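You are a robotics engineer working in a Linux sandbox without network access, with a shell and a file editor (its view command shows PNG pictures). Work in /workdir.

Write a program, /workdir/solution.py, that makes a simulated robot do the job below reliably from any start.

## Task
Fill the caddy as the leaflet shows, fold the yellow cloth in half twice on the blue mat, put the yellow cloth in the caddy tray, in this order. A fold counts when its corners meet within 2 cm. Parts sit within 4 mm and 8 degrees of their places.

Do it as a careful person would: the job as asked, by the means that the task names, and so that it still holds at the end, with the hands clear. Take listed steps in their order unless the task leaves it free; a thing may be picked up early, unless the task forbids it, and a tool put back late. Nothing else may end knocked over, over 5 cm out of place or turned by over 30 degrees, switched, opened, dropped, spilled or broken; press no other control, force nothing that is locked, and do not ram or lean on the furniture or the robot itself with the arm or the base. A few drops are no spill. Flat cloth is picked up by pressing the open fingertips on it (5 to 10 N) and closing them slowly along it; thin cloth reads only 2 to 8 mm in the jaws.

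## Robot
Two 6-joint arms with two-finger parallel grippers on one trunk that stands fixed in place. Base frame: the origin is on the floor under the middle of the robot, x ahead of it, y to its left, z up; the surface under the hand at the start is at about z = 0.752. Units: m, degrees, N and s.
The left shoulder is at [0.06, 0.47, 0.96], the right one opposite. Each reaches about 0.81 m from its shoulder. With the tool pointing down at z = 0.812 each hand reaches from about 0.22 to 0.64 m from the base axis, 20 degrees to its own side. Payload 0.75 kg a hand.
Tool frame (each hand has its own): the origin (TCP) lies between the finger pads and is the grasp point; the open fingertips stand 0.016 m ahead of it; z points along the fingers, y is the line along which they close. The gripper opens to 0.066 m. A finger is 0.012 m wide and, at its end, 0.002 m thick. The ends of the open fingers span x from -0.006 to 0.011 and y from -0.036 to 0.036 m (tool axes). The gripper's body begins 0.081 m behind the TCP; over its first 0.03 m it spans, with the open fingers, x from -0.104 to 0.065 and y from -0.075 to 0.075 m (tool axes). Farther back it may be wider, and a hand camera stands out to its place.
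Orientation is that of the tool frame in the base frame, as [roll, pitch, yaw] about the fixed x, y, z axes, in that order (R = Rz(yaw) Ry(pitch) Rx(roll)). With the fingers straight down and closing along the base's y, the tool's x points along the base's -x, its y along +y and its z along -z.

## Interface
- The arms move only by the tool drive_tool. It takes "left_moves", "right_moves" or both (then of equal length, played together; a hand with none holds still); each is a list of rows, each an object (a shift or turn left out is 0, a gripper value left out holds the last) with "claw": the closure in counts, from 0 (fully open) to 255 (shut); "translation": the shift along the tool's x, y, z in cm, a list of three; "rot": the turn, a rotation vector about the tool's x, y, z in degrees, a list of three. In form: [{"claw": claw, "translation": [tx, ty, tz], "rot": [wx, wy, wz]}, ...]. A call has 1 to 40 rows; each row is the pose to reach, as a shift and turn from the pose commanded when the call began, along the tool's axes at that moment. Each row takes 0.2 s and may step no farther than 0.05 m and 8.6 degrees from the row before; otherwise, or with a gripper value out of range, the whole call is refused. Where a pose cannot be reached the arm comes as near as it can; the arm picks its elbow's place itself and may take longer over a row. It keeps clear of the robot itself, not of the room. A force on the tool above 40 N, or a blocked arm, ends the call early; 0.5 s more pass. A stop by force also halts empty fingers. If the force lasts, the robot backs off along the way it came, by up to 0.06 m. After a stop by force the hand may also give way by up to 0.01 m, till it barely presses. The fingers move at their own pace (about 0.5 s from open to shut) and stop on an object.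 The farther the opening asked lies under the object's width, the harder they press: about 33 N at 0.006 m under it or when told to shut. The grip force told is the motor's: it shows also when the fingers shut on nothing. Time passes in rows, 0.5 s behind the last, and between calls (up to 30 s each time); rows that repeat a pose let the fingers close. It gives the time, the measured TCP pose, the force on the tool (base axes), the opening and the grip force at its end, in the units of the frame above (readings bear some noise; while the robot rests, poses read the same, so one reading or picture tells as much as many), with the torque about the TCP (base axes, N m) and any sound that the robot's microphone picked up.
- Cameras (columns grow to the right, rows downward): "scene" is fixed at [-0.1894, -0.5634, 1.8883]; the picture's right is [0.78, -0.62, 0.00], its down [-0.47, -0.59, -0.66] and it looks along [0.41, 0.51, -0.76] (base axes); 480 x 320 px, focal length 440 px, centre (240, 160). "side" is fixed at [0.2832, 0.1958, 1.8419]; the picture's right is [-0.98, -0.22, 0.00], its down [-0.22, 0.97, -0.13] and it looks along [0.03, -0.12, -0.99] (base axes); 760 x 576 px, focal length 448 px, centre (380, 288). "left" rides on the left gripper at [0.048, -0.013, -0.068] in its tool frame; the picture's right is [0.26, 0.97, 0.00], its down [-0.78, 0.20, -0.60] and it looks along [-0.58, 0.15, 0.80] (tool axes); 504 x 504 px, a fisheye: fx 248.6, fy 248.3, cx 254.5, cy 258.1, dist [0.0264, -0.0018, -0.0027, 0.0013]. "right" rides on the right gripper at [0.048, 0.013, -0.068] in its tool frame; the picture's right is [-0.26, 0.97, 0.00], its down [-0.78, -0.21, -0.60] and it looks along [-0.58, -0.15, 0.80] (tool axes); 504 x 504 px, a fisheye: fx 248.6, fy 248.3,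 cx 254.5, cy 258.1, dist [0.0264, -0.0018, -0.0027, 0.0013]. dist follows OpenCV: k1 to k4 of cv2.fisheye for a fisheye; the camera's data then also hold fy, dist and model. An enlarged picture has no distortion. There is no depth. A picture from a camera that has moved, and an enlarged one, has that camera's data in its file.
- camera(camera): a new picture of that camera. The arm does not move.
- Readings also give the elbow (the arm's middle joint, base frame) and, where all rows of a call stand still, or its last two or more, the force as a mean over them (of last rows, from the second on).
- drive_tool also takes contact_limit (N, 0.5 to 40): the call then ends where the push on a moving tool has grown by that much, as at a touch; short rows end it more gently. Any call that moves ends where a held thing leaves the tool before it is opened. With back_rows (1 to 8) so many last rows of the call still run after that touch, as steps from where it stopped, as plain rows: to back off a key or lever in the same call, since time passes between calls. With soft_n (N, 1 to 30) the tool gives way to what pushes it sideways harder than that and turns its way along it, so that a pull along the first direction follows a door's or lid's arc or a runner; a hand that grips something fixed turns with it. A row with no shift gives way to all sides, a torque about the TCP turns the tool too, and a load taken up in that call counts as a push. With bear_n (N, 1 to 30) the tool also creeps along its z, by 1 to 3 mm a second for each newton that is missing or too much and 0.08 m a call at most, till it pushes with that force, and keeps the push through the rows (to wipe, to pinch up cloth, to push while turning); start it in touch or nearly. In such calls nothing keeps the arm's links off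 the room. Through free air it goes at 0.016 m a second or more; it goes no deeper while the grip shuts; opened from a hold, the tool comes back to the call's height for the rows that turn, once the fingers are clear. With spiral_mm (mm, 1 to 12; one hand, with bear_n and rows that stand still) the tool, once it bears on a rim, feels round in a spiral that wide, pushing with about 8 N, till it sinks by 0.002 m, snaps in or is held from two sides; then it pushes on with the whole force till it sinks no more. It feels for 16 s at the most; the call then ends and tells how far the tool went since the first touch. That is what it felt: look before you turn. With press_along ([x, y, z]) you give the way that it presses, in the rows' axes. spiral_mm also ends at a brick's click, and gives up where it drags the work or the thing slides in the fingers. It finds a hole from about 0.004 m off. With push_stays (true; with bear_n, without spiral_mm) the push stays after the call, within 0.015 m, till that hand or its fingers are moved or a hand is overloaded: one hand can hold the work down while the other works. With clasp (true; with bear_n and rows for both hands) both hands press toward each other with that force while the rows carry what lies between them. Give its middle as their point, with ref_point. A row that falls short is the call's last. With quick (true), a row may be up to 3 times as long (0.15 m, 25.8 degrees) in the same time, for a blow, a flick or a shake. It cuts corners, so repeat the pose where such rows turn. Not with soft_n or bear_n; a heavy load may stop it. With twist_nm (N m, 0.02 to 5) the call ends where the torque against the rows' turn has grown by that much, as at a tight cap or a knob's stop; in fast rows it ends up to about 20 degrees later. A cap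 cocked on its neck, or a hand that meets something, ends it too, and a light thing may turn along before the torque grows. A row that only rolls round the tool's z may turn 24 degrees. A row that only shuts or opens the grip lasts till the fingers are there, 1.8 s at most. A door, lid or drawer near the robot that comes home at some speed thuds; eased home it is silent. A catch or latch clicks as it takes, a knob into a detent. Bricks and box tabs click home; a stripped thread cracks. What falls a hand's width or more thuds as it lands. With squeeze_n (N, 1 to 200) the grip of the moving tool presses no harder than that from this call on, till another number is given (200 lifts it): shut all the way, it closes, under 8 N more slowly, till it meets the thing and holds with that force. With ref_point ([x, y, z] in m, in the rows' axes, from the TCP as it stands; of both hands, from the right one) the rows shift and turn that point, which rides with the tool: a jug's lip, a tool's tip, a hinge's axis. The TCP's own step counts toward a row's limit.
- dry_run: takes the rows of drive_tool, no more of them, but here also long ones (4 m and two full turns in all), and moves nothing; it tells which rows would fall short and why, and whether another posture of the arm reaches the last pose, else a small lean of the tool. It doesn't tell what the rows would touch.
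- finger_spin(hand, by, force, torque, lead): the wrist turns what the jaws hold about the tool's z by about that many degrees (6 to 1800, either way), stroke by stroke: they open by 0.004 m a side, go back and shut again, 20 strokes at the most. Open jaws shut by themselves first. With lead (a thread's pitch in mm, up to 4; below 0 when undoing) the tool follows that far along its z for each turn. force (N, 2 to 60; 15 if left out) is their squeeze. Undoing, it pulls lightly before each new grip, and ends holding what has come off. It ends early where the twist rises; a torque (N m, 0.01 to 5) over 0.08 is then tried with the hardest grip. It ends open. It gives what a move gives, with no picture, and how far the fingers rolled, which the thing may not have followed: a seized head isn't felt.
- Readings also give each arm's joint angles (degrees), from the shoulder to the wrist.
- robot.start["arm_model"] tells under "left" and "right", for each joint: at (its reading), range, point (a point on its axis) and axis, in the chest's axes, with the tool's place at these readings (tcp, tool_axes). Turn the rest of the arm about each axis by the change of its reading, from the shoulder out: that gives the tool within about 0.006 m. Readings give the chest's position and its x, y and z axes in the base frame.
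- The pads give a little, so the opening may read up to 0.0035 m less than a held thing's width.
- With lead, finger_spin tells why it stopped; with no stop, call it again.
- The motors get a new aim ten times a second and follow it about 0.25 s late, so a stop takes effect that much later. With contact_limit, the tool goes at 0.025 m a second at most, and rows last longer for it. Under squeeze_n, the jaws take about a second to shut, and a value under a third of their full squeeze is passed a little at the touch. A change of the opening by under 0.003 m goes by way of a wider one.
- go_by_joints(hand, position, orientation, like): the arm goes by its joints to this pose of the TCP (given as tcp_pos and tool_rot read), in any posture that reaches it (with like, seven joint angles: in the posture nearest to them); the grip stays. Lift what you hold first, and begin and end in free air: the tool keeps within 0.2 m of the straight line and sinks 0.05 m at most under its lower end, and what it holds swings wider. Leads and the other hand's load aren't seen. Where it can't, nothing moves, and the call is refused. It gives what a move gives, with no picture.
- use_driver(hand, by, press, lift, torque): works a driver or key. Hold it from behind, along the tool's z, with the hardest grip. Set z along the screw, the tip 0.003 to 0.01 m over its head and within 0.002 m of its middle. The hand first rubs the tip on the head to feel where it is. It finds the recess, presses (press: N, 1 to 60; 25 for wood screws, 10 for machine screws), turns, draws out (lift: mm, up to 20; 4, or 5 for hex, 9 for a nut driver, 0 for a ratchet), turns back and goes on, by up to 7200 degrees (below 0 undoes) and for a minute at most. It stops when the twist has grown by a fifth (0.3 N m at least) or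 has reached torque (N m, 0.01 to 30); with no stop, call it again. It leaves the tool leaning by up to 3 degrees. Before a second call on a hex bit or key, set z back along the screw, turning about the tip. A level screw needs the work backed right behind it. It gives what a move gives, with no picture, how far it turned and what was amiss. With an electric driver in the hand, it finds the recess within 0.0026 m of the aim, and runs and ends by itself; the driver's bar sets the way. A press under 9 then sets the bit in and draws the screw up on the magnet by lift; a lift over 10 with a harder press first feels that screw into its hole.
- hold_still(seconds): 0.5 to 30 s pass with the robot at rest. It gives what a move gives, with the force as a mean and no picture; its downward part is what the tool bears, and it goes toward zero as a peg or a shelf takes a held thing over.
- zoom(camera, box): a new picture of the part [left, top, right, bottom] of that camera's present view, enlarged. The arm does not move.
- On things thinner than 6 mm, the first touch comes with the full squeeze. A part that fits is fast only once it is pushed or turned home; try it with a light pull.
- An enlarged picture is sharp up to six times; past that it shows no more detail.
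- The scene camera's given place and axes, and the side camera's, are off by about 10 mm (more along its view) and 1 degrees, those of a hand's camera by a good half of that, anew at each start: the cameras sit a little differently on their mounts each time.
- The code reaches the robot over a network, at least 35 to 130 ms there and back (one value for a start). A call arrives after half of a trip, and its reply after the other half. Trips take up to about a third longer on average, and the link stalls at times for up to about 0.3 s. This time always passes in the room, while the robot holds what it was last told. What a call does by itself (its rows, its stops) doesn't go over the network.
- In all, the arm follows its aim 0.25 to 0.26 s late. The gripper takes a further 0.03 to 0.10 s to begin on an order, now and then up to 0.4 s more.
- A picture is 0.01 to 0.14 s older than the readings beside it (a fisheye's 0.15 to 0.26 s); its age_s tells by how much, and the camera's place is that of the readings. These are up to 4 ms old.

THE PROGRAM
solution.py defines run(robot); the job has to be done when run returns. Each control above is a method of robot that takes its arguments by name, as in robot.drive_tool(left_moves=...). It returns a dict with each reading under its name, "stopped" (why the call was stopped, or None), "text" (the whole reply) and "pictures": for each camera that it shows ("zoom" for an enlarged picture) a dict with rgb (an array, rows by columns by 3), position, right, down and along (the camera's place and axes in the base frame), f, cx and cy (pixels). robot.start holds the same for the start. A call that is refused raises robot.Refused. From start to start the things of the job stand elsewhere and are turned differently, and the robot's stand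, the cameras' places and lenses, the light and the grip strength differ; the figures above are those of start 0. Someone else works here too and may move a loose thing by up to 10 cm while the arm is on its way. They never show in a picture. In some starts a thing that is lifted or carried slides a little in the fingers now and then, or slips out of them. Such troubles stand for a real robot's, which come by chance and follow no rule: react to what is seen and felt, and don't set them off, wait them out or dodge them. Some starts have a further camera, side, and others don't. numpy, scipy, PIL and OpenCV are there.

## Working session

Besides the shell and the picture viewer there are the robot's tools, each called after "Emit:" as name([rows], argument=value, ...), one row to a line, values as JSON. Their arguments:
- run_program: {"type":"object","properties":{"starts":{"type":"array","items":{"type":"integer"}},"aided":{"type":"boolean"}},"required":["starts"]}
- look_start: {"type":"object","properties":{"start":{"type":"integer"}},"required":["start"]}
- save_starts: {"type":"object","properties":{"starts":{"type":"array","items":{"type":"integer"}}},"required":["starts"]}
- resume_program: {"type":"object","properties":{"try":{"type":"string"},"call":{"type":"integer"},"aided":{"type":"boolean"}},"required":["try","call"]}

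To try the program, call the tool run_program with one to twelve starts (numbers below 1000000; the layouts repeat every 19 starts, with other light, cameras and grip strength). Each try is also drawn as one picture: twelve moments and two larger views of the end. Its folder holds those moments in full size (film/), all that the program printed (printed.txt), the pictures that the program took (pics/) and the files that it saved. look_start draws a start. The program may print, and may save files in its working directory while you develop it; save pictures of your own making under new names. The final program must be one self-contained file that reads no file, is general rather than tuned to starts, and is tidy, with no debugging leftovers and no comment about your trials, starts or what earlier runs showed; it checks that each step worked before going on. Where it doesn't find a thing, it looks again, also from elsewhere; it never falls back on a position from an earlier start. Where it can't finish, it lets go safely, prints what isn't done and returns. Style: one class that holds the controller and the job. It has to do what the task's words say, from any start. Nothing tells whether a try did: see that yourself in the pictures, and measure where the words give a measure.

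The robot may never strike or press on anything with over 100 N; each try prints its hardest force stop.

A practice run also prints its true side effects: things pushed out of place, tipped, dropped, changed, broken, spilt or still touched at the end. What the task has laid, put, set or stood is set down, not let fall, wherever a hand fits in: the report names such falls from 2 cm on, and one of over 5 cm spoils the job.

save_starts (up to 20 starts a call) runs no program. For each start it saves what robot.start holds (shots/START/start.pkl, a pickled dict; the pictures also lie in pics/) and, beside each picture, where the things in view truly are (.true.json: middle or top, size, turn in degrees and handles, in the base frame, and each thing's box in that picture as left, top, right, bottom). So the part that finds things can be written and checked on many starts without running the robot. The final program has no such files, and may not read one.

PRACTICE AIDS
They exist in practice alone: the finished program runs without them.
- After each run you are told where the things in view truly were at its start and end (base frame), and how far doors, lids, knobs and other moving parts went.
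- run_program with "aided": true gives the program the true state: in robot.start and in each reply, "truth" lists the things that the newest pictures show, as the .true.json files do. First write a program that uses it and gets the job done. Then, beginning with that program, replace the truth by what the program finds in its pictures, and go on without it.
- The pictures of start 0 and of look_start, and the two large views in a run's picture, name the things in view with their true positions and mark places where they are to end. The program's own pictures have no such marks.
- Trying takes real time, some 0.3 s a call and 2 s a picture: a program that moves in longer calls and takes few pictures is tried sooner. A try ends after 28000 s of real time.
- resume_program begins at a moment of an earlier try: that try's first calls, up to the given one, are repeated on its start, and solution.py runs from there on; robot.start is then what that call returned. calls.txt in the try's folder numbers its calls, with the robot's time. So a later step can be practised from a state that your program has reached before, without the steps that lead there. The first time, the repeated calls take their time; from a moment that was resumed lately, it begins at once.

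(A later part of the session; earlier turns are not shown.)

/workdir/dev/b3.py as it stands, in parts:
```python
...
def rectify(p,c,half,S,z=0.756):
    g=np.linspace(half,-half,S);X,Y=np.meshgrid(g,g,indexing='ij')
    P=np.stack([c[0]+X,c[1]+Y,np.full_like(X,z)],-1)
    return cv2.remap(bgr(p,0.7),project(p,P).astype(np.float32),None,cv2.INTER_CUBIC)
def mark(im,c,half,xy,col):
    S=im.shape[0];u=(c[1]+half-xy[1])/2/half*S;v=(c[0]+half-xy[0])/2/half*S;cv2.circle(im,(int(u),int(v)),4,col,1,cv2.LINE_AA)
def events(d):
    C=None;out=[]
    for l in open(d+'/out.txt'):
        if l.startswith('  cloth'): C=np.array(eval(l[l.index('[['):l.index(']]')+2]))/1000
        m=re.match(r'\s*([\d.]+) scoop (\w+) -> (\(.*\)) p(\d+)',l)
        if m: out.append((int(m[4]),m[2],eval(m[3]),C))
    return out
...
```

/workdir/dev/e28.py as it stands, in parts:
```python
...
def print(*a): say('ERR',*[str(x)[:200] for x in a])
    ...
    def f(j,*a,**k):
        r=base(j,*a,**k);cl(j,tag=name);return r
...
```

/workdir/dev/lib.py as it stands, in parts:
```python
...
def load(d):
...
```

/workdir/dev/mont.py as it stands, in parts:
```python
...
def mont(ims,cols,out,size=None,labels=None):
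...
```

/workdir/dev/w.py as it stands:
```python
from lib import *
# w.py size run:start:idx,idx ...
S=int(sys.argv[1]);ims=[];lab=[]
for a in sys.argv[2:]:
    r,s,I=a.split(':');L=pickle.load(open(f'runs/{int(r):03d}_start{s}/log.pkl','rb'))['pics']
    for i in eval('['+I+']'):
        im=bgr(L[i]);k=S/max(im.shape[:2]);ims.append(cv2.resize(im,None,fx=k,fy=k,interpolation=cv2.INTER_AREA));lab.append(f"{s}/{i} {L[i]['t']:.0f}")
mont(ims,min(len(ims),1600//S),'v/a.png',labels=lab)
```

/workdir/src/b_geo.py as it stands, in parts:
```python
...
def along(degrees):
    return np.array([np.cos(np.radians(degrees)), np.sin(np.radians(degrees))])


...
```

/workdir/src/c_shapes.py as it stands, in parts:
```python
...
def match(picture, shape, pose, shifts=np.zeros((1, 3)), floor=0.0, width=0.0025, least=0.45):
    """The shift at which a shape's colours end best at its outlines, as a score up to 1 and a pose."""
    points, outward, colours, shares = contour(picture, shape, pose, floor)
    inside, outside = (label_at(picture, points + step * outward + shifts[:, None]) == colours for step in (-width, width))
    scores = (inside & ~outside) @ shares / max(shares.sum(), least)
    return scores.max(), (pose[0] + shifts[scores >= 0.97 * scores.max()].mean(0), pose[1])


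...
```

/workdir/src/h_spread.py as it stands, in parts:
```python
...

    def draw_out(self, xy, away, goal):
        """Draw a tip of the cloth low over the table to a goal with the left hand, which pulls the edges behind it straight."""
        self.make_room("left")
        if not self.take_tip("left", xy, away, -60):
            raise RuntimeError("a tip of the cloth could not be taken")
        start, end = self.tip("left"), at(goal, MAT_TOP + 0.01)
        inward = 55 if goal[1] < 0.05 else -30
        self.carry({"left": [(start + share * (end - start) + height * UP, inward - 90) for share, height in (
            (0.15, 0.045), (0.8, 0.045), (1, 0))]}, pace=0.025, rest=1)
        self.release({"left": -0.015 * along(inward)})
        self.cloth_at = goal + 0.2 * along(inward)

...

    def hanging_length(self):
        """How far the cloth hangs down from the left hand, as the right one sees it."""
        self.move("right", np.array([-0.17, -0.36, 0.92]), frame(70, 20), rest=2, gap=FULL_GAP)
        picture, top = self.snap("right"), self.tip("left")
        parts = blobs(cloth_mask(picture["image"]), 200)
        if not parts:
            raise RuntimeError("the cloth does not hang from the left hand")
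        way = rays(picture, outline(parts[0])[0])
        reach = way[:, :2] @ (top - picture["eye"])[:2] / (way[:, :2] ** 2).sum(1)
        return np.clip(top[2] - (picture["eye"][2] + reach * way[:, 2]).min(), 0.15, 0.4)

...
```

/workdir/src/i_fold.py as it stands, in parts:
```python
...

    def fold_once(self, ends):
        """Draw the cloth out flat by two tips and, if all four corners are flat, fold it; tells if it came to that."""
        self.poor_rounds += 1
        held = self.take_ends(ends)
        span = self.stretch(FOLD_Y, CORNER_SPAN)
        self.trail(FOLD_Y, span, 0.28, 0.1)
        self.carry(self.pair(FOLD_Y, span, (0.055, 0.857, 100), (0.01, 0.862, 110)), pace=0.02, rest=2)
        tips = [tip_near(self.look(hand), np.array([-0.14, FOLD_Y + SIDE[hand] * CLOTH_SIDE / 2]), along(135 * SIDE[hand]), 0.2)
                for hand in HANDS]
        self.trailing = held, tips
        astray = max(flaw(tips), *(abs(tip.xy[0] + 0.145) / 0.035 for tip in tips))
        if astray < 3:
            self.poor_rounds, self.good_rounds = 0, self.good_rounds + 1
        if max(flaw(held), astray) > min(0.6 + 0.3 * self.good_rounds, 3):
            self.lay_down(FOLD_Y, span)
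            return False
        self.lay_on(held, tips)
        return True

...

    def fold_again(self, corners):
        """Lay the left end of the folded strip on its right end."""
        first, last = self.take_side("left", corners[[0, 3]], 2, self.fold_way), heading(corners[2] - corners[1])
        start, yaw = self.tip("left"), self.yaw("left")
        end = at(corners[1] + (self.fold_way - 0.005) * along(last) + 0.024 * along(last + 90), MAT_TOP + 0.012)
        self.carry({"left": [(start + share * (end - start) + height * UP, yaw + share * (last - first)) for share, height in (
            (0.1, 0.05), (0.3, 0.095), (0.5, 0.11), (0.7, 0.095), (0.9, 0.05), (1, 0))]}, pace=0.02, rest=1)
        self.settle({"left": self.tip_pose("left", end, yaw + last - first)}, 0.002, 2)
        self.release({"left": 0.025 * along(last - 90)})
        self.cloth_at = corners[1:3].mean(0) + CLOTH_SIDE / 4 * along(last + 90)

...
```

Emit:
run_program(starts=[114,115,117,118,119,120,121,123,124,125,126,132], aided=true)

```text
start 114: the program ran to its end; ended at 1001 s after 539 calls; force stops 0; side effects: none; picture: runs/038_start114/film.png
truly, at the start (base frame, m): screen mist bottle middle [0.328, 0.282, 0.806], turned -40.0 degrees; dusting brush middle [0.457, 0.287, 0.796], turned 64.0 degrees; swab box middle [0.379, 0.444, 0.79], turned 41.0 degrees; lens pen middle [0.291, 0.385, 0.796], turned -103.0 degrees; dropper bottle middle [0.282, 0.342, 0.793], turned -98.0 degrees; yellow cloth middle [0.582, 0.351, 0.767], its own corners [[0.47, 0.416, 0.751], [0.478, 0.311, 0.751], [0.663, 0.248, 0.751], [0.667, 0.454, 0.751]], 38% lying open; blue mat top [0.47, 0.04, 0.752], turned -90.0 degrees; caddy tray top [0.405, -0.27, 0.754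], turned -90.0 degrees; cleaning caddy middle [0.433, -0.27, 0.767], turned -90.0 degrees
truly, at the end (base frame, m): screen mist bottle middle [0.533, -0.193, 0.81], turned -101.0 degrees; dusting brush middle [0.532, -0.237, 0.8], turned 47.0 degrees; swab box middle [0.531, -0.279, 0.794], turned -90.0 degrees; lens pen middle [0.531, -0.315, 0.8], turned -77.0 degrees; dropper bottle middle [0.531, -0.35, 0.797], turned -115.0 degrees; yellow cloth middle [0.446, 0.056, 0.755], its own corners [[0.439, 0.199, 0.757], [0.443, -0.066, 0.754], [0.334, -0.091, 0.753], [0.34, 0.201, 0.762]], 67% lying open; blue mat top [0.47, 0.04, 0.752], turned -90.0 degrees; caddy tray top [0.404, -0.27, 0.754], turned -90.0 degrees; cleaning caddy middle [0.432, -0.27, 0.767], turned -90.0 degrees; leaflet middle [0.843, 0.029, 0.883], turned -97.0 degrees

start 115: the program ran to its end; ended at 943 s after 503 calls; force stops 0; side effects: none; picture: runs/038_start115/film.png
truly, at the start (base frame, m): screen mist bottle middle [0.451, 0.296, 0.806], turned -11.0 degrees; dusting brush middle [0.399, 0.148, 0.798], turned -103.0 degrees; swab box middle [0.361, 0.344, 0.79], turned 110.0 degrees; lens pen middle [0.292, 0.3, 0.796], turned -77.0 degrees; dropper bottle middle [0.359, 0.263, 0.793], turned -81.0 degrees; yellow cloth middle [0.555, 0.356, 0.767], its own corners [[0.454, 0.421, 0.751], [0.464, 0.313, 0.751], [0.621, 0.26, 0.751], [0.624, 0.382, 0.805]], 30% lying open; blue mat top [0.47, 0.04, 0.752], turned -90.0 degrees; caddy tray top [0.405, -0.27, 0.754], turned -90.0 degrees; cleaning caddy middle [0.433, -0.27, 0.767], turned -90.0 degrees
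truly, at the end (base frame, m): screen mist bottle middle [0.53, -0.196, 0.81], turned -66.0 degrees; dusting brush middle [0.53, -0.239, 0.8], turned -119.0 degrees; swab box middle [0.53, -0.28, 0.794], turned 90.0 degrees; lens pen middle [0.53, -0.316, 0.8], turned -76.0 degrees; dropper bottle middle [0.53, -0.351, 0.797], turned -110.0 degrees; yellow cloth middle [0.445, 0.046, 0.756], its own corners [[0.525, 0.194, 0.76], [0.32, 0.183, 0.753], [0.33, -0.106, 0.765], [0.502, -0.077, 0.781]], 68% lying open; blue mat top [0.47, 0.04, 0.752], turned -90.0 degrees; caddy tray top [0.403, -0.271, 0.754], turned -90.0 degrees; cleaning caddy middle [0.431, -0.271, 0.767], turned -90.0 degrees; leaflet middle [0.831, 0.109, 0.883], turned -92.0 degrees

start 117: the program ran to its end; ended at 1078 s after 562 calls; force stops 0; side effects: none; picture: runs/038_start117/film.png
truly, at the start (base frame, m): screen mist bottle middle [0.319, 0.275, 0.806], turned 108.0 degrees; dusting brush middle [0.279, 0.461, 0.796], turned -12.0 degrees; swab box middle [0.307, 0.341, 0.79], turned 126.0 degrees; lens pen middle [0.364, 0.424, 0.796], turned -70.0 degrees; dropper bottle middle [0.374, 0.321, 0.793], turned -69.0 degrees; yellow cloth middle [0.585, 0.385, 0.767], its own corners [[0.476, 0.425, 0.757], [0.505, 0.346, 0.751], [0.647, 0.308, 0.751], [0.627, 0.471, 0.769]], 32% lying open; blue mat top [0.47, 0.04, 0.752], turned -90.0 degrees; caddy tray top [0.405, -0.27, 0.754], turned -90.0 degrees; cleaning caddy middle [0.433, -0.27, 0.767], turned -90.0 degrees
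truly, at the end (base frame, m): screen mist bottle middle [0.534, -0.207, 0.81], turned 132.0 degrees; dusting brush middle [0.535, -0.251, 0.8], turned -54.0 degrees; swab box middle [0.535, -0.292, 0.794], turned 91.0 degrees; lens pen middle [0.534, -0.328, 0.8], turned -85.0 degrees; dropper bottle middle [0.537, -0.362, 0.797], turned -76.0 degrees; yellow cloth middle [0.396, 0.063, 0.768], its own corners [[0.346, 0.143, 0.758], [0.36, -0.003, 0.753], [0.399, 0.099, 0.753], [0.489, 0.05, 0.759]], 24% lying open; blue mat top [0.47, 0.04, 0.752], turned -90.0 degrees; caddy tray top [0.407, -0.284, 0.754], turned -89.0 degrees; cleaning caddy middle [0.435, -0.284, 0.767], turned -89.0 degrees

start 118: the program ran to its end; ended at 966 s after 500 calls; force stops 1, the hardest at 41 N; side effects: none; picture: runs/038_start118/film.png
truly, at the start (base frame, m): screen mist bottle middle [0.397, 0.139, 0.808], turned -129.0 degrees; dusting brush middle [0.408, 0.43, 0.796], turned 9.0 degrees; swab box middle [0.342, 0.28, 0.79], turned -170.0 degrees; lens pen middle [0.348, 0.427, 0.796], turned -99.0 degrees; dropper bottle middle [0.309, 0.351, 0.793], turned 77.0 degrees; yellow cloth middle [0.568, 0.377, 0.768], its own corners [[0.455, 0.386, 0.757], [0.493, 0.346, 0.751], [0.641, 0.327, 0.751], [0.588, 0.479, 0.774]], 28% lying open; blue mat top [0.47, 0.04, 0.752], turned -90.0 degrees; caddy tray top [0.405, -0.27, 0.754], turned -90.0 degrees; cleaning caddy middle [0.433, -0.27, 0.767], turned -90.0 degrees
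truly, at the end (base frame, m): screen mist bottle middle [0.534, -0.195, 0.81], turned -174.0 degrees; dusting brush middle [0.533, -0.236, 0.8], turned -55.0 degrees; swab box middle [0.532, -0.278, 0.794], turned 89.0 degrees; lens pen middle [0.532, -0.316, 0.8], turned -114.0 degrees; dropper bottle middle [0.531, -0.35, 0.797], turned 62.0 degrees; yellow cloth middle [0.463, 0.073, 0.758], its own corners [[0.448, -0.064, 0.765], [0.494, 0.199, 0.757], [0.361, 0.202, 0.753], [0.355, -0.063, 0.762]], 59% lying open; blue mat top [0.47, 0.04, 0.752], turned -90.0 degrees; caddy tray top [0.405, -0.269, 0.754], turned -91.0 degrees; cleaning caddy middle [0.433, -0.269, 0.767], turned -91.0 degrees; leaflet middle [0.809, -0.028, 0.883], turned -98.0 degrees

start 119: the program ran to its end; ended at 851 s after 449 calls; force stops 0; side effects: none; picture: runs/038_start119/film.png
truly, at the start (base frame, m): screen mist bottle middle [0.352, 0.346, 0.806], turned 40.0 degrees; dusting brush middle [0.432, 0.201, 0.798], turned 20.0 degrees; swab box middle [0.32, 0.443, 0.79], turned 56.0 degrees; lens pen middle [0.459, 0.452, 0.796], turned -94.0 degrees; dropper bottle middle [0.412, 0.281, 0.793], turned 120.0 degrees; yellow cloth middle [0.546, 0.358, 0.771], its own corners [[0.448, 0.422, 0.761], [0.464, 0.307, 0.751], [0.607, 0.245, 0.751], [0.543, 0.381, 0.806]], 27% lying open; blue mat top [0.47, 0.04, 0.752], turned -90.0 degrees; caddy tray top [0.405, -0.27, 0.754], turned -90.0 degrees; cleaning caddy middle [0.433, -0.27, 0.767], turned -90.0 degrees
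truly, at the end (base frame, m): screen mist bottle middle [0.533, -0.194, 0.81], turned -24.0 degrees; dusting brush middle [0.534, -0.236, 0.8], turned -13.0 degrees; swab box middle [0.532, -0.278, 0.794], turned 0.0 degrees; lens pen middle [0.532, -0.315, 0.8], turned -127.0 degrees; dropper bottle middle [0.534, -0.349, 0.797], turned 107.0 degrees; yellow cloth middle [0.495, 0.083, 0.761], its own corners [[0.446, -0.094, 0.754], [0.388, 0.021, 0.761], [0.505, 0.147, 0.753], [0.48, 0.15, 0.754]], 43% lying open; blue mat top [0.47, 0.04, 0.752], turned -90.0 degrees; caddy tray top [0.405, -0.27, 0.754], turned -90.0 degrees; cleaning caddy middle [0.433, -0.27, 0.767], turned -90.0 degrees; leaflet middle [0.818, 0.145, 0.883], turned -89.0 degrees

start 120: the program ran to its end; ended at 905 s after 476 calls; force stops 0; side effects: none; picture: runs/038_start120/film.png
truly, at the start (base frame, m): screen mist bottle middle [0.437, 0.314, 0.806], turned 14.0 degrees; dusting brush middle [0.35, 0.344, 0.796], turned 71.0 degrees; swab box middle [0.427, 0.429, 0.79], turned -172.0 degrees; lens pen middle [0.49, 0.274, 0.796], turned -92.0 degrees; dropper bottle middle [0.278, 0.436, 0.793], turned -10.0 degrees; yellow cloth middle [0.563, 0.367, 0.765], its own corners [[0.469, 0.422, 0.751], [0.485, 0.322, 0.751], [0.628, 0.254, 0.751], [0.522, 0.437, 0.754]], 27% lying open; blue mat top [0.47, 0.04, 0.752], turned -90.0 degrees; caddy tray top [0.405, -0.27, 0.754], turned -90.0 degrees; cleaning caddy middle [0.433, -0.27, 0.767], turned -90.0 degrees
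truly, at the end (base frame, m): screen mist bottle middle [0.532, -0.194, 0.81], turned -47.0 degrees; dusting brush middle [0.532, -0.238, 0.8], turned 40.0 degrees; swab box middle [0.532, -0.277, 0.794], turned 90.0 degrees; lens pen middle [0.532, -0.316, 0.8], turned -92.0 degrees; dropper bottle middle [0.532, -0.351, 0.797], turned -55.0 degrees; yellow cloth middle [0.482, 0.085, 0.766], its own corners [[0.411, 0.108, 0.753], [0.479, 0.265, 0.763], [0.414, 0.072, 0.753], [0.503, -0.104, 0.763]], 31% lying open; blue mat top [0.47, 0.04, 0.752], turned -90.0 degrees; caddy tray top [0.405, -0.27, 0.754], turned -90.0 degrees; cleaning caddy middle [0.433, -0.27, 0.767], turned -90.0 degrees; leaflet middle [0.81, 0.064, 0.883], turned -83.0 degrees

start 121: the program ran to its end; ended at 837 s after 440 calls; force stops 0; side effects: none; picture: runs/038_start121/film.png
truly, at the start (base frame, m): screen mist bottle middle [0.328, 0.137, 0.808], turned -43.0 degrees; dusting brush middle [0.274, 0.294, 0.796], turned -72.0 degrees; swab box middle [0.334, 0.259, 0.79], turned -111.0 degrees; lens pen middle [0.464, 0.374, 0.796], turned -89.0 degrees; dropper bottle middle [0.396, 0.298, 0.793], turned 156.0 degrees; yellow cloth middle [0.565, 0.364, 0.767], its own corners [[0.459, 0.415, 0.759], [0.502, 0.349, 0.751], [0.641, 0.293, 0.751], [0.637, 0.472, 0.751]], 27% lying open; blue mat top [0.47, 0.04, 0.752], turned -90.0 degrees; caddy tray top [0.405, -0.27, 0.754], turned -90.0 degrees; cleaning caddy middle [0.433, -0.27, 0.767], turned -90.0 degrees
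truly, at the end (base frame, m): screen mist bottle middle [0.532, -0.194, 0.81], turned -74.0 degrees; dusting brush middle [0.532, -0.236, 0.8], turned -88.0 degrees; swab box middle [0.532, -0.279, 0.794], turned -180.0 degrees; lens pen middle [0.532, -0.315, 0.8], turned -116.0 degrees; dropper bottle middle [0.532, -0.349, 0.797], turned 138.0 degrees; yellow cloth middle [0.494, 0.125, 0.76], its own corners [[0.48, -0.082, 0.767], [0.44, 0.152, 0.761], [0.527, 0.218, 0.779], [0.369, 0.113, 0.753]], 37% lying open; blue mat top [0.47, 0.04, 0.752], turned -90.0 degrees; caddy tray top [0.405, -0.27, 0.754], turned -90.0 degrees; cleaning caddy middle [0.433, -0.27, 0.767], turned -90.0 degrees; leaflet middle [0.869, -0.003, 0.883], turned -99.0 degrees

start 123: the program ran to its end; ended at 976 s after 500 calls; force stops 0; side effects: none; picture: runs/038_start123/film.png
truly, at the start (base frame, m): screen mist bottle middle [0.329, 0.314, 0.806], turned 25.0 degrees; dusting brush middle [0.288, 0.4, 0.796], turned -148.0 degrees; swab box middle [0.272, 0.264, 0.79], turned 23.0 degrees; lens pen middle [0.276, 0.343, 0.796], turned -79.0 degrees; dropper bottle middle [0.355, 0.259, 0.793], turned 159.0 degrees; yellow cloth middle [0.568, 0.346, 0.768], its own corners [[0.46, 0.405, 0.753], [0.487, 0.303, 0.751], [0.605, 0.237, 0.751], [0.634, 0.371, 0.788]], 29% lying open; blue mat top [0.47, 0.04, 0.752], turned -90.0 degrees; caddy tray top [0.405, -0.27, 0.754], turned -90.0 degrees; cleaning caddy middle [0.433, -0.27, 0.767], turned -90.0 degrees
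truly, at the end (base frame, m): screen mist bottle middle [0.532, -0.194, 0.81], turned -21.0 degrees; dusting brush middle [0.533, -0.238, 0.8], turned -149.0 degrees; swab box middle [0.534, -0.279, 0.794], turned 0.0 degrees; lens pen middle [0.533, -0.316, 0.8], turned -80.0 degrees; dropper bottle middle [0.534, -0.35, 0.797], turned 144.0 degrees; yellow cloth middle [0.395, -0.236, 0.763], its own corners [[0.284, -0.191, 0.769], [0.418, -0.265, 0.766], [0.331, -0.318, 0.756], [0.335, -0.323, 0.755]], 32% lying open; blue mat top [0.47, 0.04, 0.752], turned -90.0 degrees; caddy tray top [0.405, -0.27, 0.754], turned -90.0 degrees; cleaning caddy middle [0.433, -0.27, 0.767], turned -90.0 degrees

start 124: the program ran to its end; ended at 879 s after 463 calls; force stops 0; side effects: none; picture: runs/038_start124/film.png
truly, at the start (base frame, m): screen mist bottle middle [0.403, 0.138, 0.808], turned -22.0 degrees; dusting brush middle [0.422, 0.327, 0.796], turned 44.0 degrees; swab box middle [0.335, 0.204, 0.792], turned -7.0 degrees; lens pen middle [0.332, 0.379, 0.796], turned -97.0 degrees; dropper bottle middle [0.283, 0.397, 0.793], turned 42.0 degrees; yellow cloth middle [0.556, 0.401, 0.768], its own corners [[0.439, 0.462, 0.751], [0.469, 0.364, 0.751], [0.645, 0.335, 0.751], [0.61, 0.493, 0.751]], 33% lying open; blue mat top [0.47, 0.09, 0.752], turned -90.0 degrees; caddy tray top [0.405, -0.22, 0.754], turned -90.0 degrees; cleaning caddy middle [0.433, -0.22, 0.767], turned -90.0 degrees
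truly, at the end (base frame, m): screen mist bottle middle [0.532, -0.145, 0.81], turned -67.0 degrees; dusting brush middle [0.533, -0.187, 0.8], turned -8.0 degrees; swab box middle [0.534, -0.228, 0.794], turned -90.0 degrees; lens pen middle [0.532, -0.266, 0.8], turned -119.0 degrees; dropper bottle middle [0.532, -0.3, 0.797], turned 0.0 degrees; yellow cloth middle [0.452, 0.092, 0.755], its own corners [[0.484, 0.251, 0.761], [0.452, -0.029, 0.771], [0.333, -0.061, 0.762], [0.329, 0.231, 0.756]], 72% lying open; blue mat top [0.47, 0.09, 0.752], turned -90.0 degrees; caddy tray top [0.405, -0.22, 0.754], turned -90.0 degrees; cleaning caddy middle [0.433, -0.22, 0.767], turned -90.0 degrees; leaflet middle [0.818, 0.004, 0.883], turned -98.0 degrees

start 125: the program ran to its end; ended at 940 s after 480 calls; force stops 2, the hardest at 43 N; side effects: none; picture: runs/038_start125/film.png
truly, at the start (base frame, m): screen mist bottle middle [0.392, 0.364, 0.806], turned -75.0 degrees; dusting brush middle [0.398, 0.25, 0.796], turned 111.0 degrees; swab box middle [0.37, 0.425, 0.79], turned -139.0 degrees; lens pen middle [0.278, 0.266, 0.796], turned -86.0 degrees; dropper bottle middle [0.353, 0.07, 0.795], turned -131.0 degrees; yellow cloth middle [0.51, 0.315, 0.771], its own corners [[0.427, 0.397, 0.751], [0.447, 0.278, 0.751], [0.562, 0.232, 0.751], [0.518, 0.426, 0.756]], 24% lying open; blue mat top [0.42, -0.01, 0.752], turned -90.0 degrees; caddy tray top [0.355, -0.32, 0.754], turned -90.0 degrees; cleaning caddy middle [0.383, -0.32, 0.767], turned -90.0 degrees
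truly, at the end (base frame, m): screen mist bottle middle [0.484, -0.244, 0.81], turned -135.0 degrees; dusting brush middle [0.482, -0.288, 0.8], turned 79.0 degrees; swab box middle [0.482, -0.329, 0.794], turned -179.0 degrees; lens pen middle [0.482, -0.366, 0.8], turned -75.0 degrees; dropper bottle middle [0.484, -0.401, 0.797], turned -130.0 degrees; yellow cloth middle [0.35, 0.03, 0.764], its own corners [[0.351, -0.068, 0.756], [0.274, 0.031, 0.765], [0.262, 0.083, 0.753], [0.343, 0.072, 0.757]], 25% lying open; blue mat top [0.42, -0.01, 0.752], turned -90.0 degrees; caddy tray top [0.355, -0.32, 0.754], turned -90.0 degrees; cleaning caddy middle [0.383, -0.32, 0.767], turned -90.0 degrees

start 126: the program ran to its end; ended at 880 s after 470 calls; force stops 0; side effects: none; picture: runs/038_start126/film.png
truly, at the start (base frame, m): screen mist bottle middle [0.416, 0.317, 0.806], turned -24.0 degrees; dusting brush middle [0.297, 0.366, 0.796], turned 112.0 degrees; swab box middle [0.29, 0.263, 0.79], turned 45.0 degrees; lens pen middle [0.397, 0.414, 0.796], turned -84.0 degrees; dropper bottle middle [0.339, 0.253, 0.793], turned -88.0 degrees; yellow cloth middle [0.555, 0.346, 0.768], its own corners [[0.446, 0.407, 0.751], [0.489, 0.307, 0.751], [0.615, 0.236, 0.751], [0.535, 0.402, 0.789]], 30% lying open; blue mat top [0.47, 0.04, 0.752], turned -90.0 degrees; caddy tray top [0.405, -0.27, 0.754], turned -90.0 degrees; cleaning caddy middle [0.433, -0.27, 0.767], turned -90.0 degrees
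truly, at the end (base frame, m): screen mist bottle middle [0.534, -0.194, 0.81], turned -84.0 degrees; dusting brush middle [0.533, -0.238, 0.8], turned 80.0 degrees; swab box middle [0.534, -0.278, 0.794], turned 0.0 degrees; lens pen middle [0.534, -0.315, 0.8], turned -99.0 degrees; dropper bottle middle [0.532, -0.35, 0.797], turned -102.0 degrees; yellow cloth middle [0.45, 0.043, 0.755], its own corners [[0.338, -0.113, 0.753], [0.325, 0.168, 0.762], [0.472, 0.189, 0.755], [0.465, -0.086, 0.758]], 74% lying open; blue mat top [0.47, 0.04, 0.752], turned -90.0 degrees; caddy tray top [0.405, -0.27, 0.754], turned -90.0 degrees; cleaning caddy middle [0.433, -0.27, 0.767], turned -90.0 degrees; leaflet middle [0.87, 0.011, 0.883], turned -105.0 degrees

start 132: the program ran to its end; ended at 863 s after 451 calls; force stops 0; side effects: none; picture: runs/038_start132/film.png
truly, at the start (base frame, m): screen mist bottle middle [0.467, 0.236, 0.808], turned 46.0 degrees; dusting brush middle [0.317, 0.398, 0.796], turned 86.0 degrees; swab box middle [0.29, 0.506, 0.79], turned 117.0 degrees; lens pen middle [0.34, 0.5, 0.796], turned -83.0 degrees; dropper bottle middle [0.372, 0.375, 0.793], turned -39.0 degrees; yellow cloth middle [0.508, 0.421, 0.769], its own corners [[0.396, 0.459, 0.757], [0.432, 0.383, 0.751], [0.561, 0.335, 0.751], [0.571, 0.525, 0.751]], 34% lying open; blue mat top [0.42, 0.09, 0.752], turned -90.0 degrees; caddy tray top [0.355, -0.22, 0.754], turned -90.0 degrees; cleaning caddy middle [0.383, -0.22, 0.767], turned -90.0 degrees
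truly, at the end (base frame, m): screen mist bottle middle [0.484, -0.145, 0.81], turned 1.0 degrees; dusting brush middle [0.482, -0.187, 0.8], turned 54.0 degrees; swab box middle [0.482, -0.229, 0.794], turned 0.0 degrees; lens pen middle [0.483, -0.265, 0.8], turned -116.0 degrees; dropper bottle middle [0.482, -0.301, 0.797], turned -70.0 degrees; yellow cloth middle [0.461, 0.109, 0.766], its own corners [[0.32, 0.106, 0.755], [0.449, -0.038, 0.753], [0.397, 0.124, 0.753], [0.409, 0.245, 0.753]], 46% lying open; blue mat top [0.42, 0.09, 0.752], turned -90.0 degrees; caddy tray top [0.355, -0.22, 0.754], turned -90.0 degrees; cleaning caddy middle [0.383, -0.22, 0.767], turned -90.0 degrees; leaflet middle [0.793, 0.108, 0.883], turned -85.0 degrees
```

```bash
cd /workdir && cat > dev/s.py <<'E'
import sys,re,glob
# compact cloth log: s.py run [starts] [maxlines]
r=int(sys.argv[1]);S=sys.argv[2].split(',') if len(sys.argv)>2 and sys.argv[2]!='all' else [d.split('start')[1] for d in sorted(glob.glob(f'runs/{r:03d}_*'))];N=int(sys.argv[3]) if len(sys.argv)>3 else 99
for s in S:
    T=open(f'runs/{r:03d}_start{s}/out.txt').read()
    if 'VARIANT' not in T: print('==',s,T[-300:]);continue
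    L=T.split('VARIANT')[1].split('\n');o=[];cur=''
    for l in L[1:]:
        m=re.match(r'\s*([\d.]+) (\w+) (\w*) ?-> (.*) p(\d+)',l)
        if m:
            try: v=eval(m[4])
            except Exception: v=m[4]
            if m[2]=='scoop': cur+=' %s%s%d'%(m[3][0].upper(),'' if v[0] else 'x',round(v[5]*1e4))
            elif m[2]=='stretch': cur+=' s%d'%v[1]
            elif m[2]=='hanging_length': cur+=' hang%d'%v
            elif m[2]=='fold_once': cur+=' held%s trail%s x%s fl%s %s p%s'%(v[3],[t[1] for t in v[1]],[t[0][0] for t in v[1]],v[4],'FOLD' if v[0] else '',m[5])
            elif m[2]=='folded': o.append(' check %s %s %s p%s'%(v[0],[int(x) for x in v[1]],v[2],m[5]))
            else: cur+=' '+m[2]+str(v)
        elif l.startswith('  cloth') and l.split()[1] not in('start','spread'):
            d=eval(l[l.index(' d [')+3:l.rindex(']')+1]);t=l.split()[1]
            if t=='draw_out': cur+=' DRAW'
            else: o.append(cur+' '+('' if t=='fold_once' else t)+(' d%s'%sorted(d)[:2 if t=='fold_once' else 6] if 'FOLD' in cur or t in('fold_again','stow','end','pat','tidy') else ''));cur=''
        elif l.startswith('ERR'): cur+=' !'+l[4:40]
        elif 'stopped' in l: cur+=' STOP('+l.split(':')[1][:14]+')' if ':' in l else ' STOP'
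        elif 'Error' in l and not l.startswith(' '): cur+=' '+l[:60]
    print('==',s,L[0].split(None,2)[2]);print('\n'.join(x.replace(', ',',') for x in (o+[cur])[:N]))
E
python3 dev/s.py 38
```

```text
== 114 0 0.015 0.056 (0.009, 28)
 L20 DRAW L24 R19 s269 held[171,102] trail[106,41] x[4,-62] fl[5.9,4.1]  p6 
 L14 R22 s269 held[103,97] trail[99,132] x[-156,-152] fl[0.8,2.9]  p12 
 L16 R20 s266 held[96,120] trail[103,103] x[-149,-137] fl[1.9,0.7]  p17 
 L16 R19 s269 held[103,101] trail[102,137] x[-145,-146] fl[0.7,3.3]  p22 
 L17 R23 s270 held[99,129] trail[110,104] x[-158,-139] fl[2.7,1.2]  p27 
 L21 R19 s267 held[126,102] trail[105,134] x[-139,-142] fl[2.5,3.1]  p32 
 L23 R19 s265 held[103,127] trail[105,103] x[-154,-138] fl[2.5,0.8]  p37 
 L19 R20 s270 held[111,101] trail[107,140] x[-137,-143] fl[1.2,3.5]  p42 
 L17 R18 s257 held[104,133] trail[99,104] x[-134,-133] fl[2.9,0.7]  p47 
 TimeoutError
== 115 0.0005 0.015 0.0725 (0.008, 20)
 L21 DRAW L19 R27 STOP( the held thin) !the cloth slipped or caught put_cloth_down
 L19 !the cloth is not where it was put_cloth_down
 L19 hang207 L35 R20 s263 held[172,102] trail[126,19] x[-8,12] fl[9.4,5.8]  p15 
 L31 R18 s265 !the cloth is not where it was put_cloth_down
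 L22 hang192 L24 !the cloth is not where it was put_cloth_down
 L18 hang398 R19 s339 L21 DRAW L16 R18 s255 held[148,133] trail[107,86] x[-148,-148] fl[4.1,1.0]  p40 
 TimeoutError
== 117 0.0005 0 0.0725 (0.009, 28)
 L29 DRAW L16 R26 s265 held[109,129] trail[107,97] x[-114,-105] fl[7.8,1.0]  p7 
 L19 R19 s269 held[105,93] trail[107,123] x[-142,-140] fl[0.8,2.2]  p12 
 L18 R24 s267 held[102,115] trail[123,102] x[-149,-133] fl[1.6,2.2]  p17 
 L25 R20 s272 held[111,100] trail[105,144] x[-143,-135] fl[1.3,3.8]  p22 
 L16 R24 s270 held[102,137] trail[119,100] x[-151,-121] fl[3.3,1.9]  p27 
 L20 R19 s271 held[109,99] trail[105,131] x[-144,-146] fl[1.1,2.8]  p32 
 L17 R19 s267 held[99,118] trail[112,103] x[-148,-135] fl[1.8,1.3] FOLD p37  d[10,12]
 check True [291,141,299,128] 9.7 p38
 L27 fold_again d[13,18,21,92,103,104]
 check True [140,141,129,155] 11.8 p41
 R35 stow d[32,76,101,119,137,151]
 check False [148,137,151,172] 29.1 p44
 R22 fetchNone TimeoutError
== 118 0 0.015 0.0725 (0.008, 20)
 L29 DRAW L16 R27 s251 held[96,121] trail[108,98] x[-132,-104] fl[11.6,1.0]  p7 
 L22 R17 s271 held[104,93] trail[97,142] x[-136,-132] fl[0.7,3.6]  p12 
 L17 R23 s268 held[95,136] trail[114,102] x[-142,-114] fl[3.2,1.5]  p17 
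 L21 R20 s268 held[109,99] trail[93,154] x[-139,-136] fl[1.1,4.6]  p22 
 L19 R19 s269 held[91,134] trail[120,102] x[-142,-115] fl[3.0,2.0]  p27 
 L20 R18 s270 held[111,102] trail[101,126] x[-138,-153] fl[1.3,2.4]  p32 
 L22 R21 s266 held[101,158] trail[124,103] x[-144,-139] fl[4.9,2.3]  p37 
 L19 R20 s265 held[112,104] trail[106,112] x[-136,-151] fl[1.4,1.4] FOLD p42  d[3,18]
 check True [284,141,304,135] 13.8 p43
 STOP( the force on ) L22 fold_again d[43,73,78,100,114,137]
 check True [170,143,140,151] 24.6 p46
 R24 stow d[42,117,146,182,196,212]
 check False [211,167,276,125] 20.2 p50
 L18 Rx0 R20 s229 held[124,97] trail[113,118] x[-119,-120] fl[7.4,1.8]  p56 
 TimeoutError
== 119 0.0005 0.015 0.056 (0.011, 35)
 L18 DRAW L21 R18 s267 held[131,119] trail[106,98] x[-73,-125] fl[6.4,0.9]  p6 
 L18 R18 s270 held[104,94] trail[106,129] x[-144,-147] fl[0.7,2.7]  p11 
 L17 R22 s268 held[100,117] trail[107,105] x[-157,-141] fl[1.8,0.9]  p16 
 L18 R20 s266 held[106,104] trail[103,129] x[-144,-137] fl[0.9,2.6]  p21 
 L15 R20 s265 held[101,119] trail[98,96] x[-154,-141] fl[1.9,0.2] FOLD p26  d[6,15]
 check True [288,141,308,138] 7.3 p27
 L24 fold_again d[6,12,14,16,18,19]
 check True [139,147,144,149] 5.8 p30
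 R33 stow d[11,28,38,139,143,143]
 check False [168,136,155,173] 32.0 p33
 R28 fetchNone L76 R18 STOP( the held thin) !the cloth slipped or caught put_cloth_down
 L22 R22 s272 held[142,138] trail[124,63] x[-3,40] fl[10.3,2.4]  p42 
 TimeoutError
== 120 0 0 0.0725 (0.009, 28)
 L18 DRAW STOP( the held thin) Lx0 L20 R12 s254 held[77,132] trail[106,97] x[-136,-141] fl[7.5,0.9]  p8 
 L20 Rx0 R19 s269 held[105,107] trail[98,99] x[-147,-144] fl[0.9,0.4] FOLD p14  d[13,17]
 check True [298,143,305,147] 3.8 p15
 L25 fold_again d[11,13,13,68,74,80]
 check True [143,145,145,146] 5.6 p18
 R33 stow d[6,72,76,140,159,164]
 check False [172,137,153,186] 38.5 p21
 Rx661 Rx661 Rx661 Rx661 Rx661 Rx661 fetchNone Rx661 R22 fetchNone L23 hang206 L93 R17 s271 held[159,92] trail[112,35] x[7,20] fl[11.1,4.6]  p31 
 L24 R17 s272 held[107,71] trail[100,95] x[-40,27] fl[1.8,3.4]  p37 
 Lx0 L25 hang350 R20 s326 TimeoutError
== 121 0.0005 0 0.056 (0.008, 20)
 L25 DRAW L21 hang354 Rx1 R22 s329 L19 DRAW L23 R16 s260 held[144,144] trail[101,117] x[-131,-145] fl[3.8,1.7]  p16 
 L19 R18 s266 held[102,116] trail[97,108] x[-158,-137] fl[1.6,1.0]  p21 
 L17 R19 s267 held[112,100] trail[101,126] x[-136,-147] fl[1.3,2.4]  p26 
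 L15 R21 s269 held[103,116] trail[95,105] x[-160,-136] fl[1.7,0.8] FOLD p31  d[8,26]
 check True [286,136,306,143] 10.4 p32
 L28 fold_again d[7,14,15,20,21,24]
 check True [139,140,145,152] 8.0 p35
 R35 stow d[26,46,64,139,169,169]
 check False [224,96,140,139] 18.2 p38
 Rx660 R18 fetchNone L24 hang353 R19 s327 TimeoutError
== 123 0.0005 0.015 0.0725 (0.009, 28)
 L26 DRAW L24 R34 s264 !the cloth slipped or caught STOP( the held thin) put_cloth_down
 L16 R22 s260 held[92,85] trail[104,103] x[-141,-126] fl[9.9,0.7]  p9 
 L20 R17 s270 held[102,100] trail[98,101] x[-155,-154] fl[0.6,0.5] FOLD p14  d[22,26]
 check True [288,145,302,147] 3.9 p15
 L29 fold_again d[15,17,20,21,27,30]
 check True [139,147,141,145] 9.0 p18
 R43 stow d[19,23,30,151,158,159]
 check False [174,119,166,154] 37.1 p21
 Rx663 Rx663 Rx663 Rx663 Rx663 Rx663 fetchNone Rx663 R21 fetchNone L17 R21 s272 held[119,122] trail[91,23] x[17,42] fl[8.4,5.5]  p28 
 L21 R14 s262 held[107,148] trail[101,106] x[-144,-104] fl[6.6,0.9]  p33 
 L19 R18 s267 held[98,103] trail[116,107] x[-155,-146] fl[0.7,1.7] FOLD p38  d[16,18]
 check True [296,137,305,138] 7.1 p39
 L27 fold_again d[5,5,5,101,104,104]
 check True [145,136,152,134] 10.4 p42
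 R36 stow d[6,102,102,136,142,153]
 RuntimeError: the cloth does not lie folded twice in the tra
== 124 0 0 0.056 (0.008, 20)
 Lx0 L20 DRAW L20 R31 s265 STOP( the held thin) !the cloth slipped or caught put_cloth_down
 L20 DRAW L19 R24 s270 held[103,119] trail[50,48] x[-64,34] fl[9.0,3.6]  p13 
 L27 hang270 L26 R25 s275 held[141,142] trail[80,30] x[15,33] fl[8.4,4.9]  p22 
 L22 R19 s273 held[115,148] trail[95,56] x[20,14] fl[4.1,3.0]  p27 
 L87 hang393 R18 s333 L17 DRAW L17 STOP( the held thin) !the cloth slipped or caught put_cloth_down
 L18 R18 s266 held[80,110] trail[102,87] x[-140,-142] fl[3.9,0.6]  p42 
 TimeoutError
== 125 0.0005 0 0.0725 (0.011, 35)
 L35 DRAW L16 R23 s268 held[95,145] trail[58,95] x[-143,-120] fl[3.9,2.8]  p7 
 L21 R22 s269 held[102,93] trail[91,97] x[-143,-163] fl[0.6,0.9] FOLD p12  d[9,22]
 check True [273,145,301,141] 9.1 p13
 STOP( the force on ) L22 fold_again d[18,32,38,144,171,178]
 check False [211,127,144,163] 25.3 p16
 L15 R18 s272 held[96,132] trail[70,70] x[-35,-48] fl[10.7,8.0]  p21 
 Lx0 L30 hang329 R18 s303 L20 DRAW L21 R26 s267 STOP( the held thin) !the cloth slipped or caught put_cloth_down
 L22 R23 s264 held[99,105] trail[127,100] x[-132,-148] fl[2.2,2.5]  p38 
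 L23 R18 s269 held[116,95] trail[97,113] x[-147,-155] fl[1.6,1.4] FOLD p43  d[10,25]
 check True [286,132,306,137] 12.2 p44
 STOP( the force on ) L19 fold_again d[42,83,90,92,119,128]
 check False [181,126,139,137] 32.3 p47
 L30 !the cloth is not where it was put_cloth_down
 TimeoutError
== 126 0 0.015 0.0725 (0.009, 28)
 Lx0 L16 DRAW L22 R19 s266 held[99,139] trail[105,94] x[-77,-112] fl[5.5,0.8]  p7 
 L14 R19 s270 held[103,95] trail[101,122] x[-148,-146] fl[0.6,2.1]  p12 
 L17 R16 s269 held[98,112] trail[103,105] x[-154,-132] fl[1.4,0.8] FOLD p17  d[6,11]
 check True [297,132,307,133] 14.7 p18
 L22 fold_again d[5,13,15,16,18,18]
 check True [141,144,145,147] 4.9 p21
 R34 stow d[28,39,46,142,145,151]
 check False [171,109,154,176] 40.3 p24
 R18 fetchNone L28 hang311 R19 s282 L17 DRAW L22 R17 s230 held[110,180] trail[116,99] x[-117,-144] fl[6.6,1.6]  p38 
 L23 R23 s265 held[111,98] trail[104,123] x[-120,-140] fl[1.3,2.2]  p43 
 L19 R21 s268 held[97,117] trail[136,106] x[-149,-130] fl[1.7,3.2]  p48 
 TimeoutError
== 132 0 0 0.056 (0.009, 28)
 Lx0 L21 DRAW L8 R16 s268 held[117,100] trail[104,54] x[-34,-34] fl[5.0,3.1]  p7 
 L14 R13 s269 held[101,95] trail[104,125] x[-126,-142] fl[0.5,2.3]  p12 
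 L18 R18 s269 held[103,120] trail[108,102] x[-154,-136] fl[2.0,1.0]  p17 
 L19 R17 s270 held[105,102] trail[102,130] x[-136,-148] fl[0.8,2.7]  p22 
 L15 R20 s266 held[103,126] trail[104,102] x[-152,-139] fl[2.5,0.7]  p27 
 L18 R19 s269 held[100,103] trail[106,126] x[-131,-148] fl[0.7,2.4]  p32 
 L19 R21 s269 held[104,118] trail[114,102] x[-145,-116] fl[1.8,1.5] FOLD p37  d[7,25]
 check True [289,132,303,135] 11.3 p38
 L18 fold_again d[7,22,24,172,184,189]
 check False [200,157,155,164] 14.7 p41
 L22 R22 s271 held[132,125] trail[88,67] x[0,2] fl[10.4,5.9]  p46 
 TimeoutError
```

```bash
cd /workdir; cat > dev/b7.py <<'E'
from b3 import *
# close-ups before scoops of one true corner: b7.py run starts corner ncols
ims=[];lab=[];K=int(sys.argv[3]);N=int(sys.argv[4]);S=1600//N//2
for s in sys.argv[2].split(','):
    d=f'runs/{int(sys.argv[1]):03d}_start{s}';L=pickle.load(open(d+'/log.pkl','rb'))['pics'];row=[]
    for n,h,r,C in events(d):
        c=np.array(r[1])/1000
        if not r[0] or np.linalg.norm(C[K,:2]-c)>0.05: continue
        c2=c+0.02*along(r[2]);im=rectify(L[n],c2,0.05,S);mark(im,c2,0.05,C[K],(0,0,255));mark(im,c2,0.05,c+0.024*along(r[2]),(0,255,0));row.append((im,f'{s}/{n} z{C[K,2]*1000-752:.0f} g{r[5]*1e3:.1f}'))
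    row=(row+[(np.zeros((S,S,3),np.uint8),'')]*N)[:N];ims+=[r[0] for r in row];lab+=[r[1] for r in row]
mont(ims,2*N,'v/a.png',labels=lab)
E
python3 dev/b7.py 38 114,117,118,119,120,121,123,125,126,132 1 4
```

```text
(no output)
```

View /workdir/v/a.png

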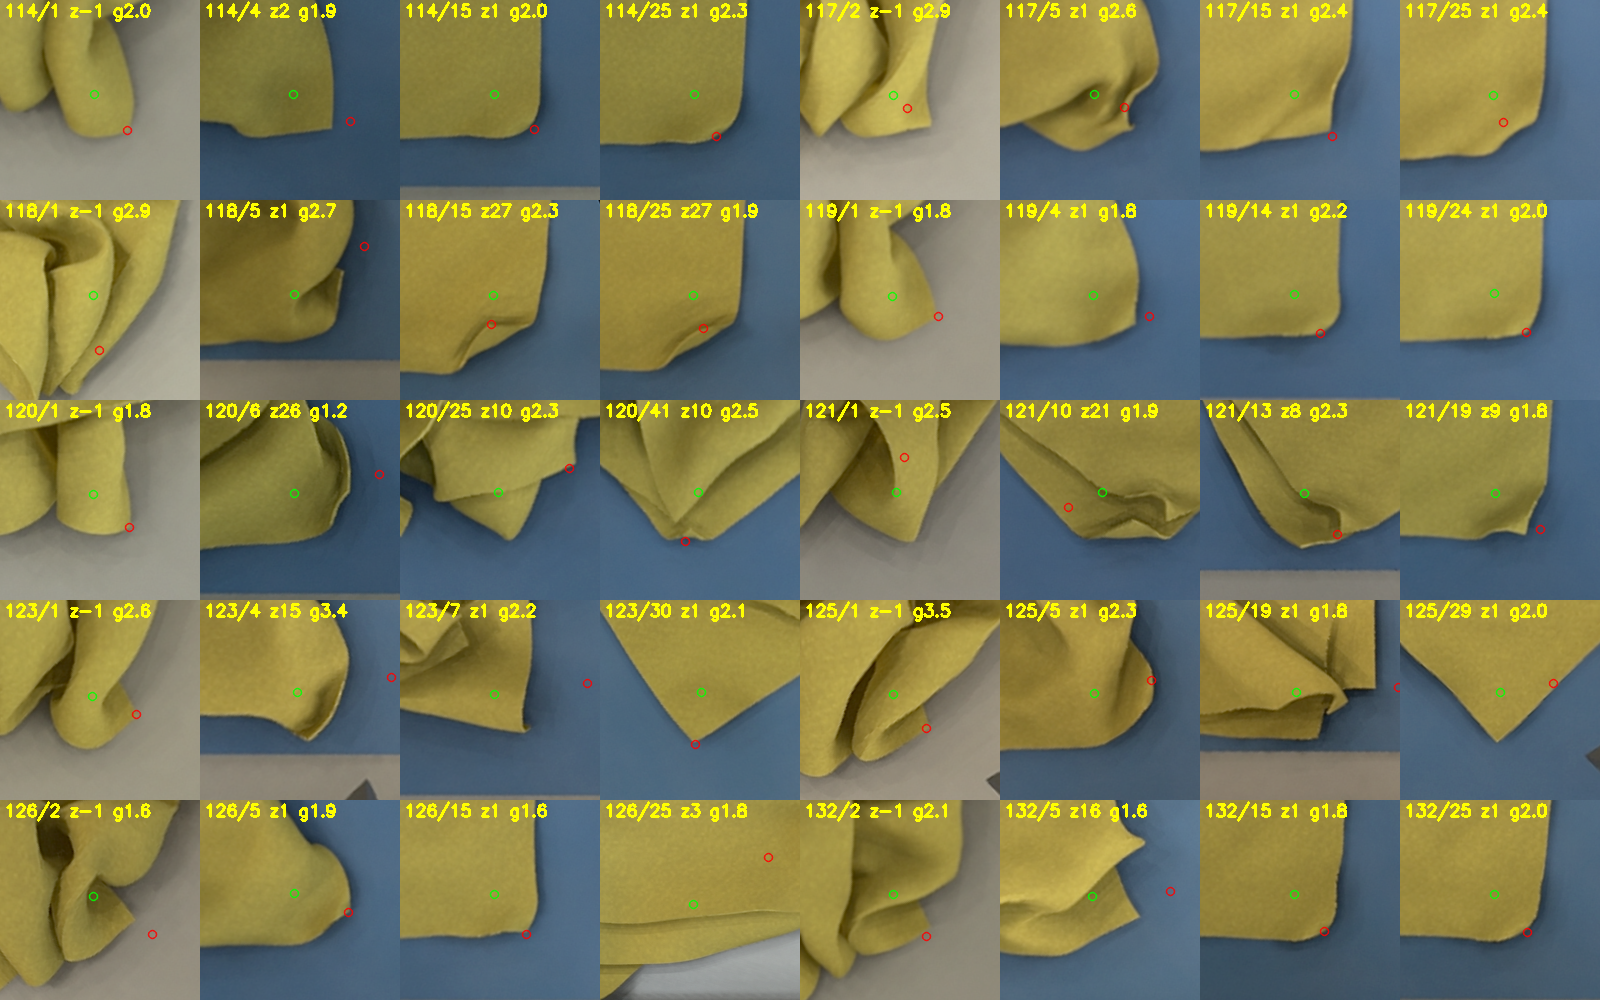

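```bash
cd /workdir && cat > dev/f1.py <<'E'
import sys,re,glob,numpy as np
for d in sorted(glob.glob(f'runs/{int(sys.argv[1]):03d}_*')):
    T=open(d+'/out.txt').read()
    if 'VARIANT' not in T: continue
    L=T.split('VARIANT')[1].split('\n');f=None
    for l in L:
        m=re.match(r'\s*([\d.]+) fold_once -> (.*) p(\d+)',l)
        if m: f=eval(m[2]);n=m[3]
        if l.startswith('  cloth'):
            C=np.array(eval(l[l.index('[['):l.index(']]')+2]));t=l.split()[1]
            if t=='fold_once' and f and f[0]:
                o=[]
                for tip in f[1]:
                    k=np.argsort(np.linalg.norm(C[:,:2]-tip[0],axis=1))[:2];k=k[np.argsort(C[k,2])];o.append('low%s top%s'%((C[k[0]]-[*tip[0],753]).tolist(),(C[k[1]]-[*tip[0],753]).tolist()))
                print(d[-3:],*L[0].split()[2:4],'p'+n,' | '.join(o).replace(', ',','))
            if t in sys.argv[2:]: print('     ',t,(C[np.argsort(C[:,2])]-[0,0,753]).tolist())
E
python3 dev/f1.py 38 fold_again; python3 dev/w.py 320 "38:117:39,40,42" "38:119:28,29,31" "38:120:16,17,19" "38:123:16,17,19" "38:125:14,15,17" "38:132:39,40,42" "38:118:44,47"
```

```text
117 0.0005 0 p37 low[-3,3,0] top[3,-3,6] | low[-2,-2,0] top[7,6,2]
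      fold_again [[-137, -153, 0], [-127, -145, 1], [-57, -86, 4], [-145, -140, 10]]
118 0 0.015 p42 low[-3,2,0] top[-5,0,0] | low[-10,-4,0] top[4,-15,0]
      fold_again [[-170, -80, 0], [-181, 19, 5], [-143, -113, 8], [-96, -57, 9]]
119 0.0005 0.015 p26 low[2,4,1] top[0,-4,14] | low[-3,-2,0] top[-2,4,2]
      fold_again [[-144, -147, 0], [-142, -142, 1], [-138, -141, 14], [-150, -142, 17]]
120 0 0 p14 low[0,2,4] top[-5,1,16] | low[-1,-2,0] top[-3,-4,17]
      fold_again [[-145, -130, 0], [-91, -80, 2], [-143, -123, 8], [-150, -133, 12]]
121 0.0005 0 p31 low[3,6,1] top[-8,-7,20] | low[-2,-1,0] top[0,7,2]
      fold_again [[-138, -147, 0], [-137, -140, 1], [-141, -142, 14], [-121, -141, 15]]
123 0.0005 0.015 p14 low[-3,2,0] top[-23,-4,6] | low[-4,-3,0] top[-19,7,19]
      fold_again [[-159, -129, 0], [-176, -126, 2], [-147, -120, 3], [-156, -124, 20]]
123 0.0005 0.015 p38 low[-2,6,0] top[-1,-4,15] | low[-3,-2,0] top[-1,-4,16]
      fold_again [[-149, -145, 0], [-150, -150, 1], [-153, -146, 3], [-70, -83, 6]]
125 0.0005 0 p12 low[-2,3,0] top[3,-4,2] | low[9,-14,0] top[-3,0,12]
      fold_again [[-191, 66, 0], [-151, -107, 0], [-173, -77, 8], [-153, -100, 17]]
125 0.0005 0 p43 low[-2,3,0] top[4,-5,2] | low[-4,-2,0] top[3,9,21]
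      fold_again [[-194, 6, -2], [-152, -115, 0], [-93, -57, 3], [-179, -84, 6]]
126 0 0.015 p17 low[0,3,3] top[1,-2,13] | low[-3,-1,0] top[-2,4,2]
      fold_again [[-135, -153, 0], [-134, -148, 1], [-126, -145, 11], [-138, -151, 18]]
132 0 0 p37 low[-4,0,0] top[-1,-5,24] | low[-3,-2,0] top[0,4,2]
      fold_again [[-161, 19, 0], [-119, -165, 0], [-116, -159, 2], [-133, -150, 12]]
```

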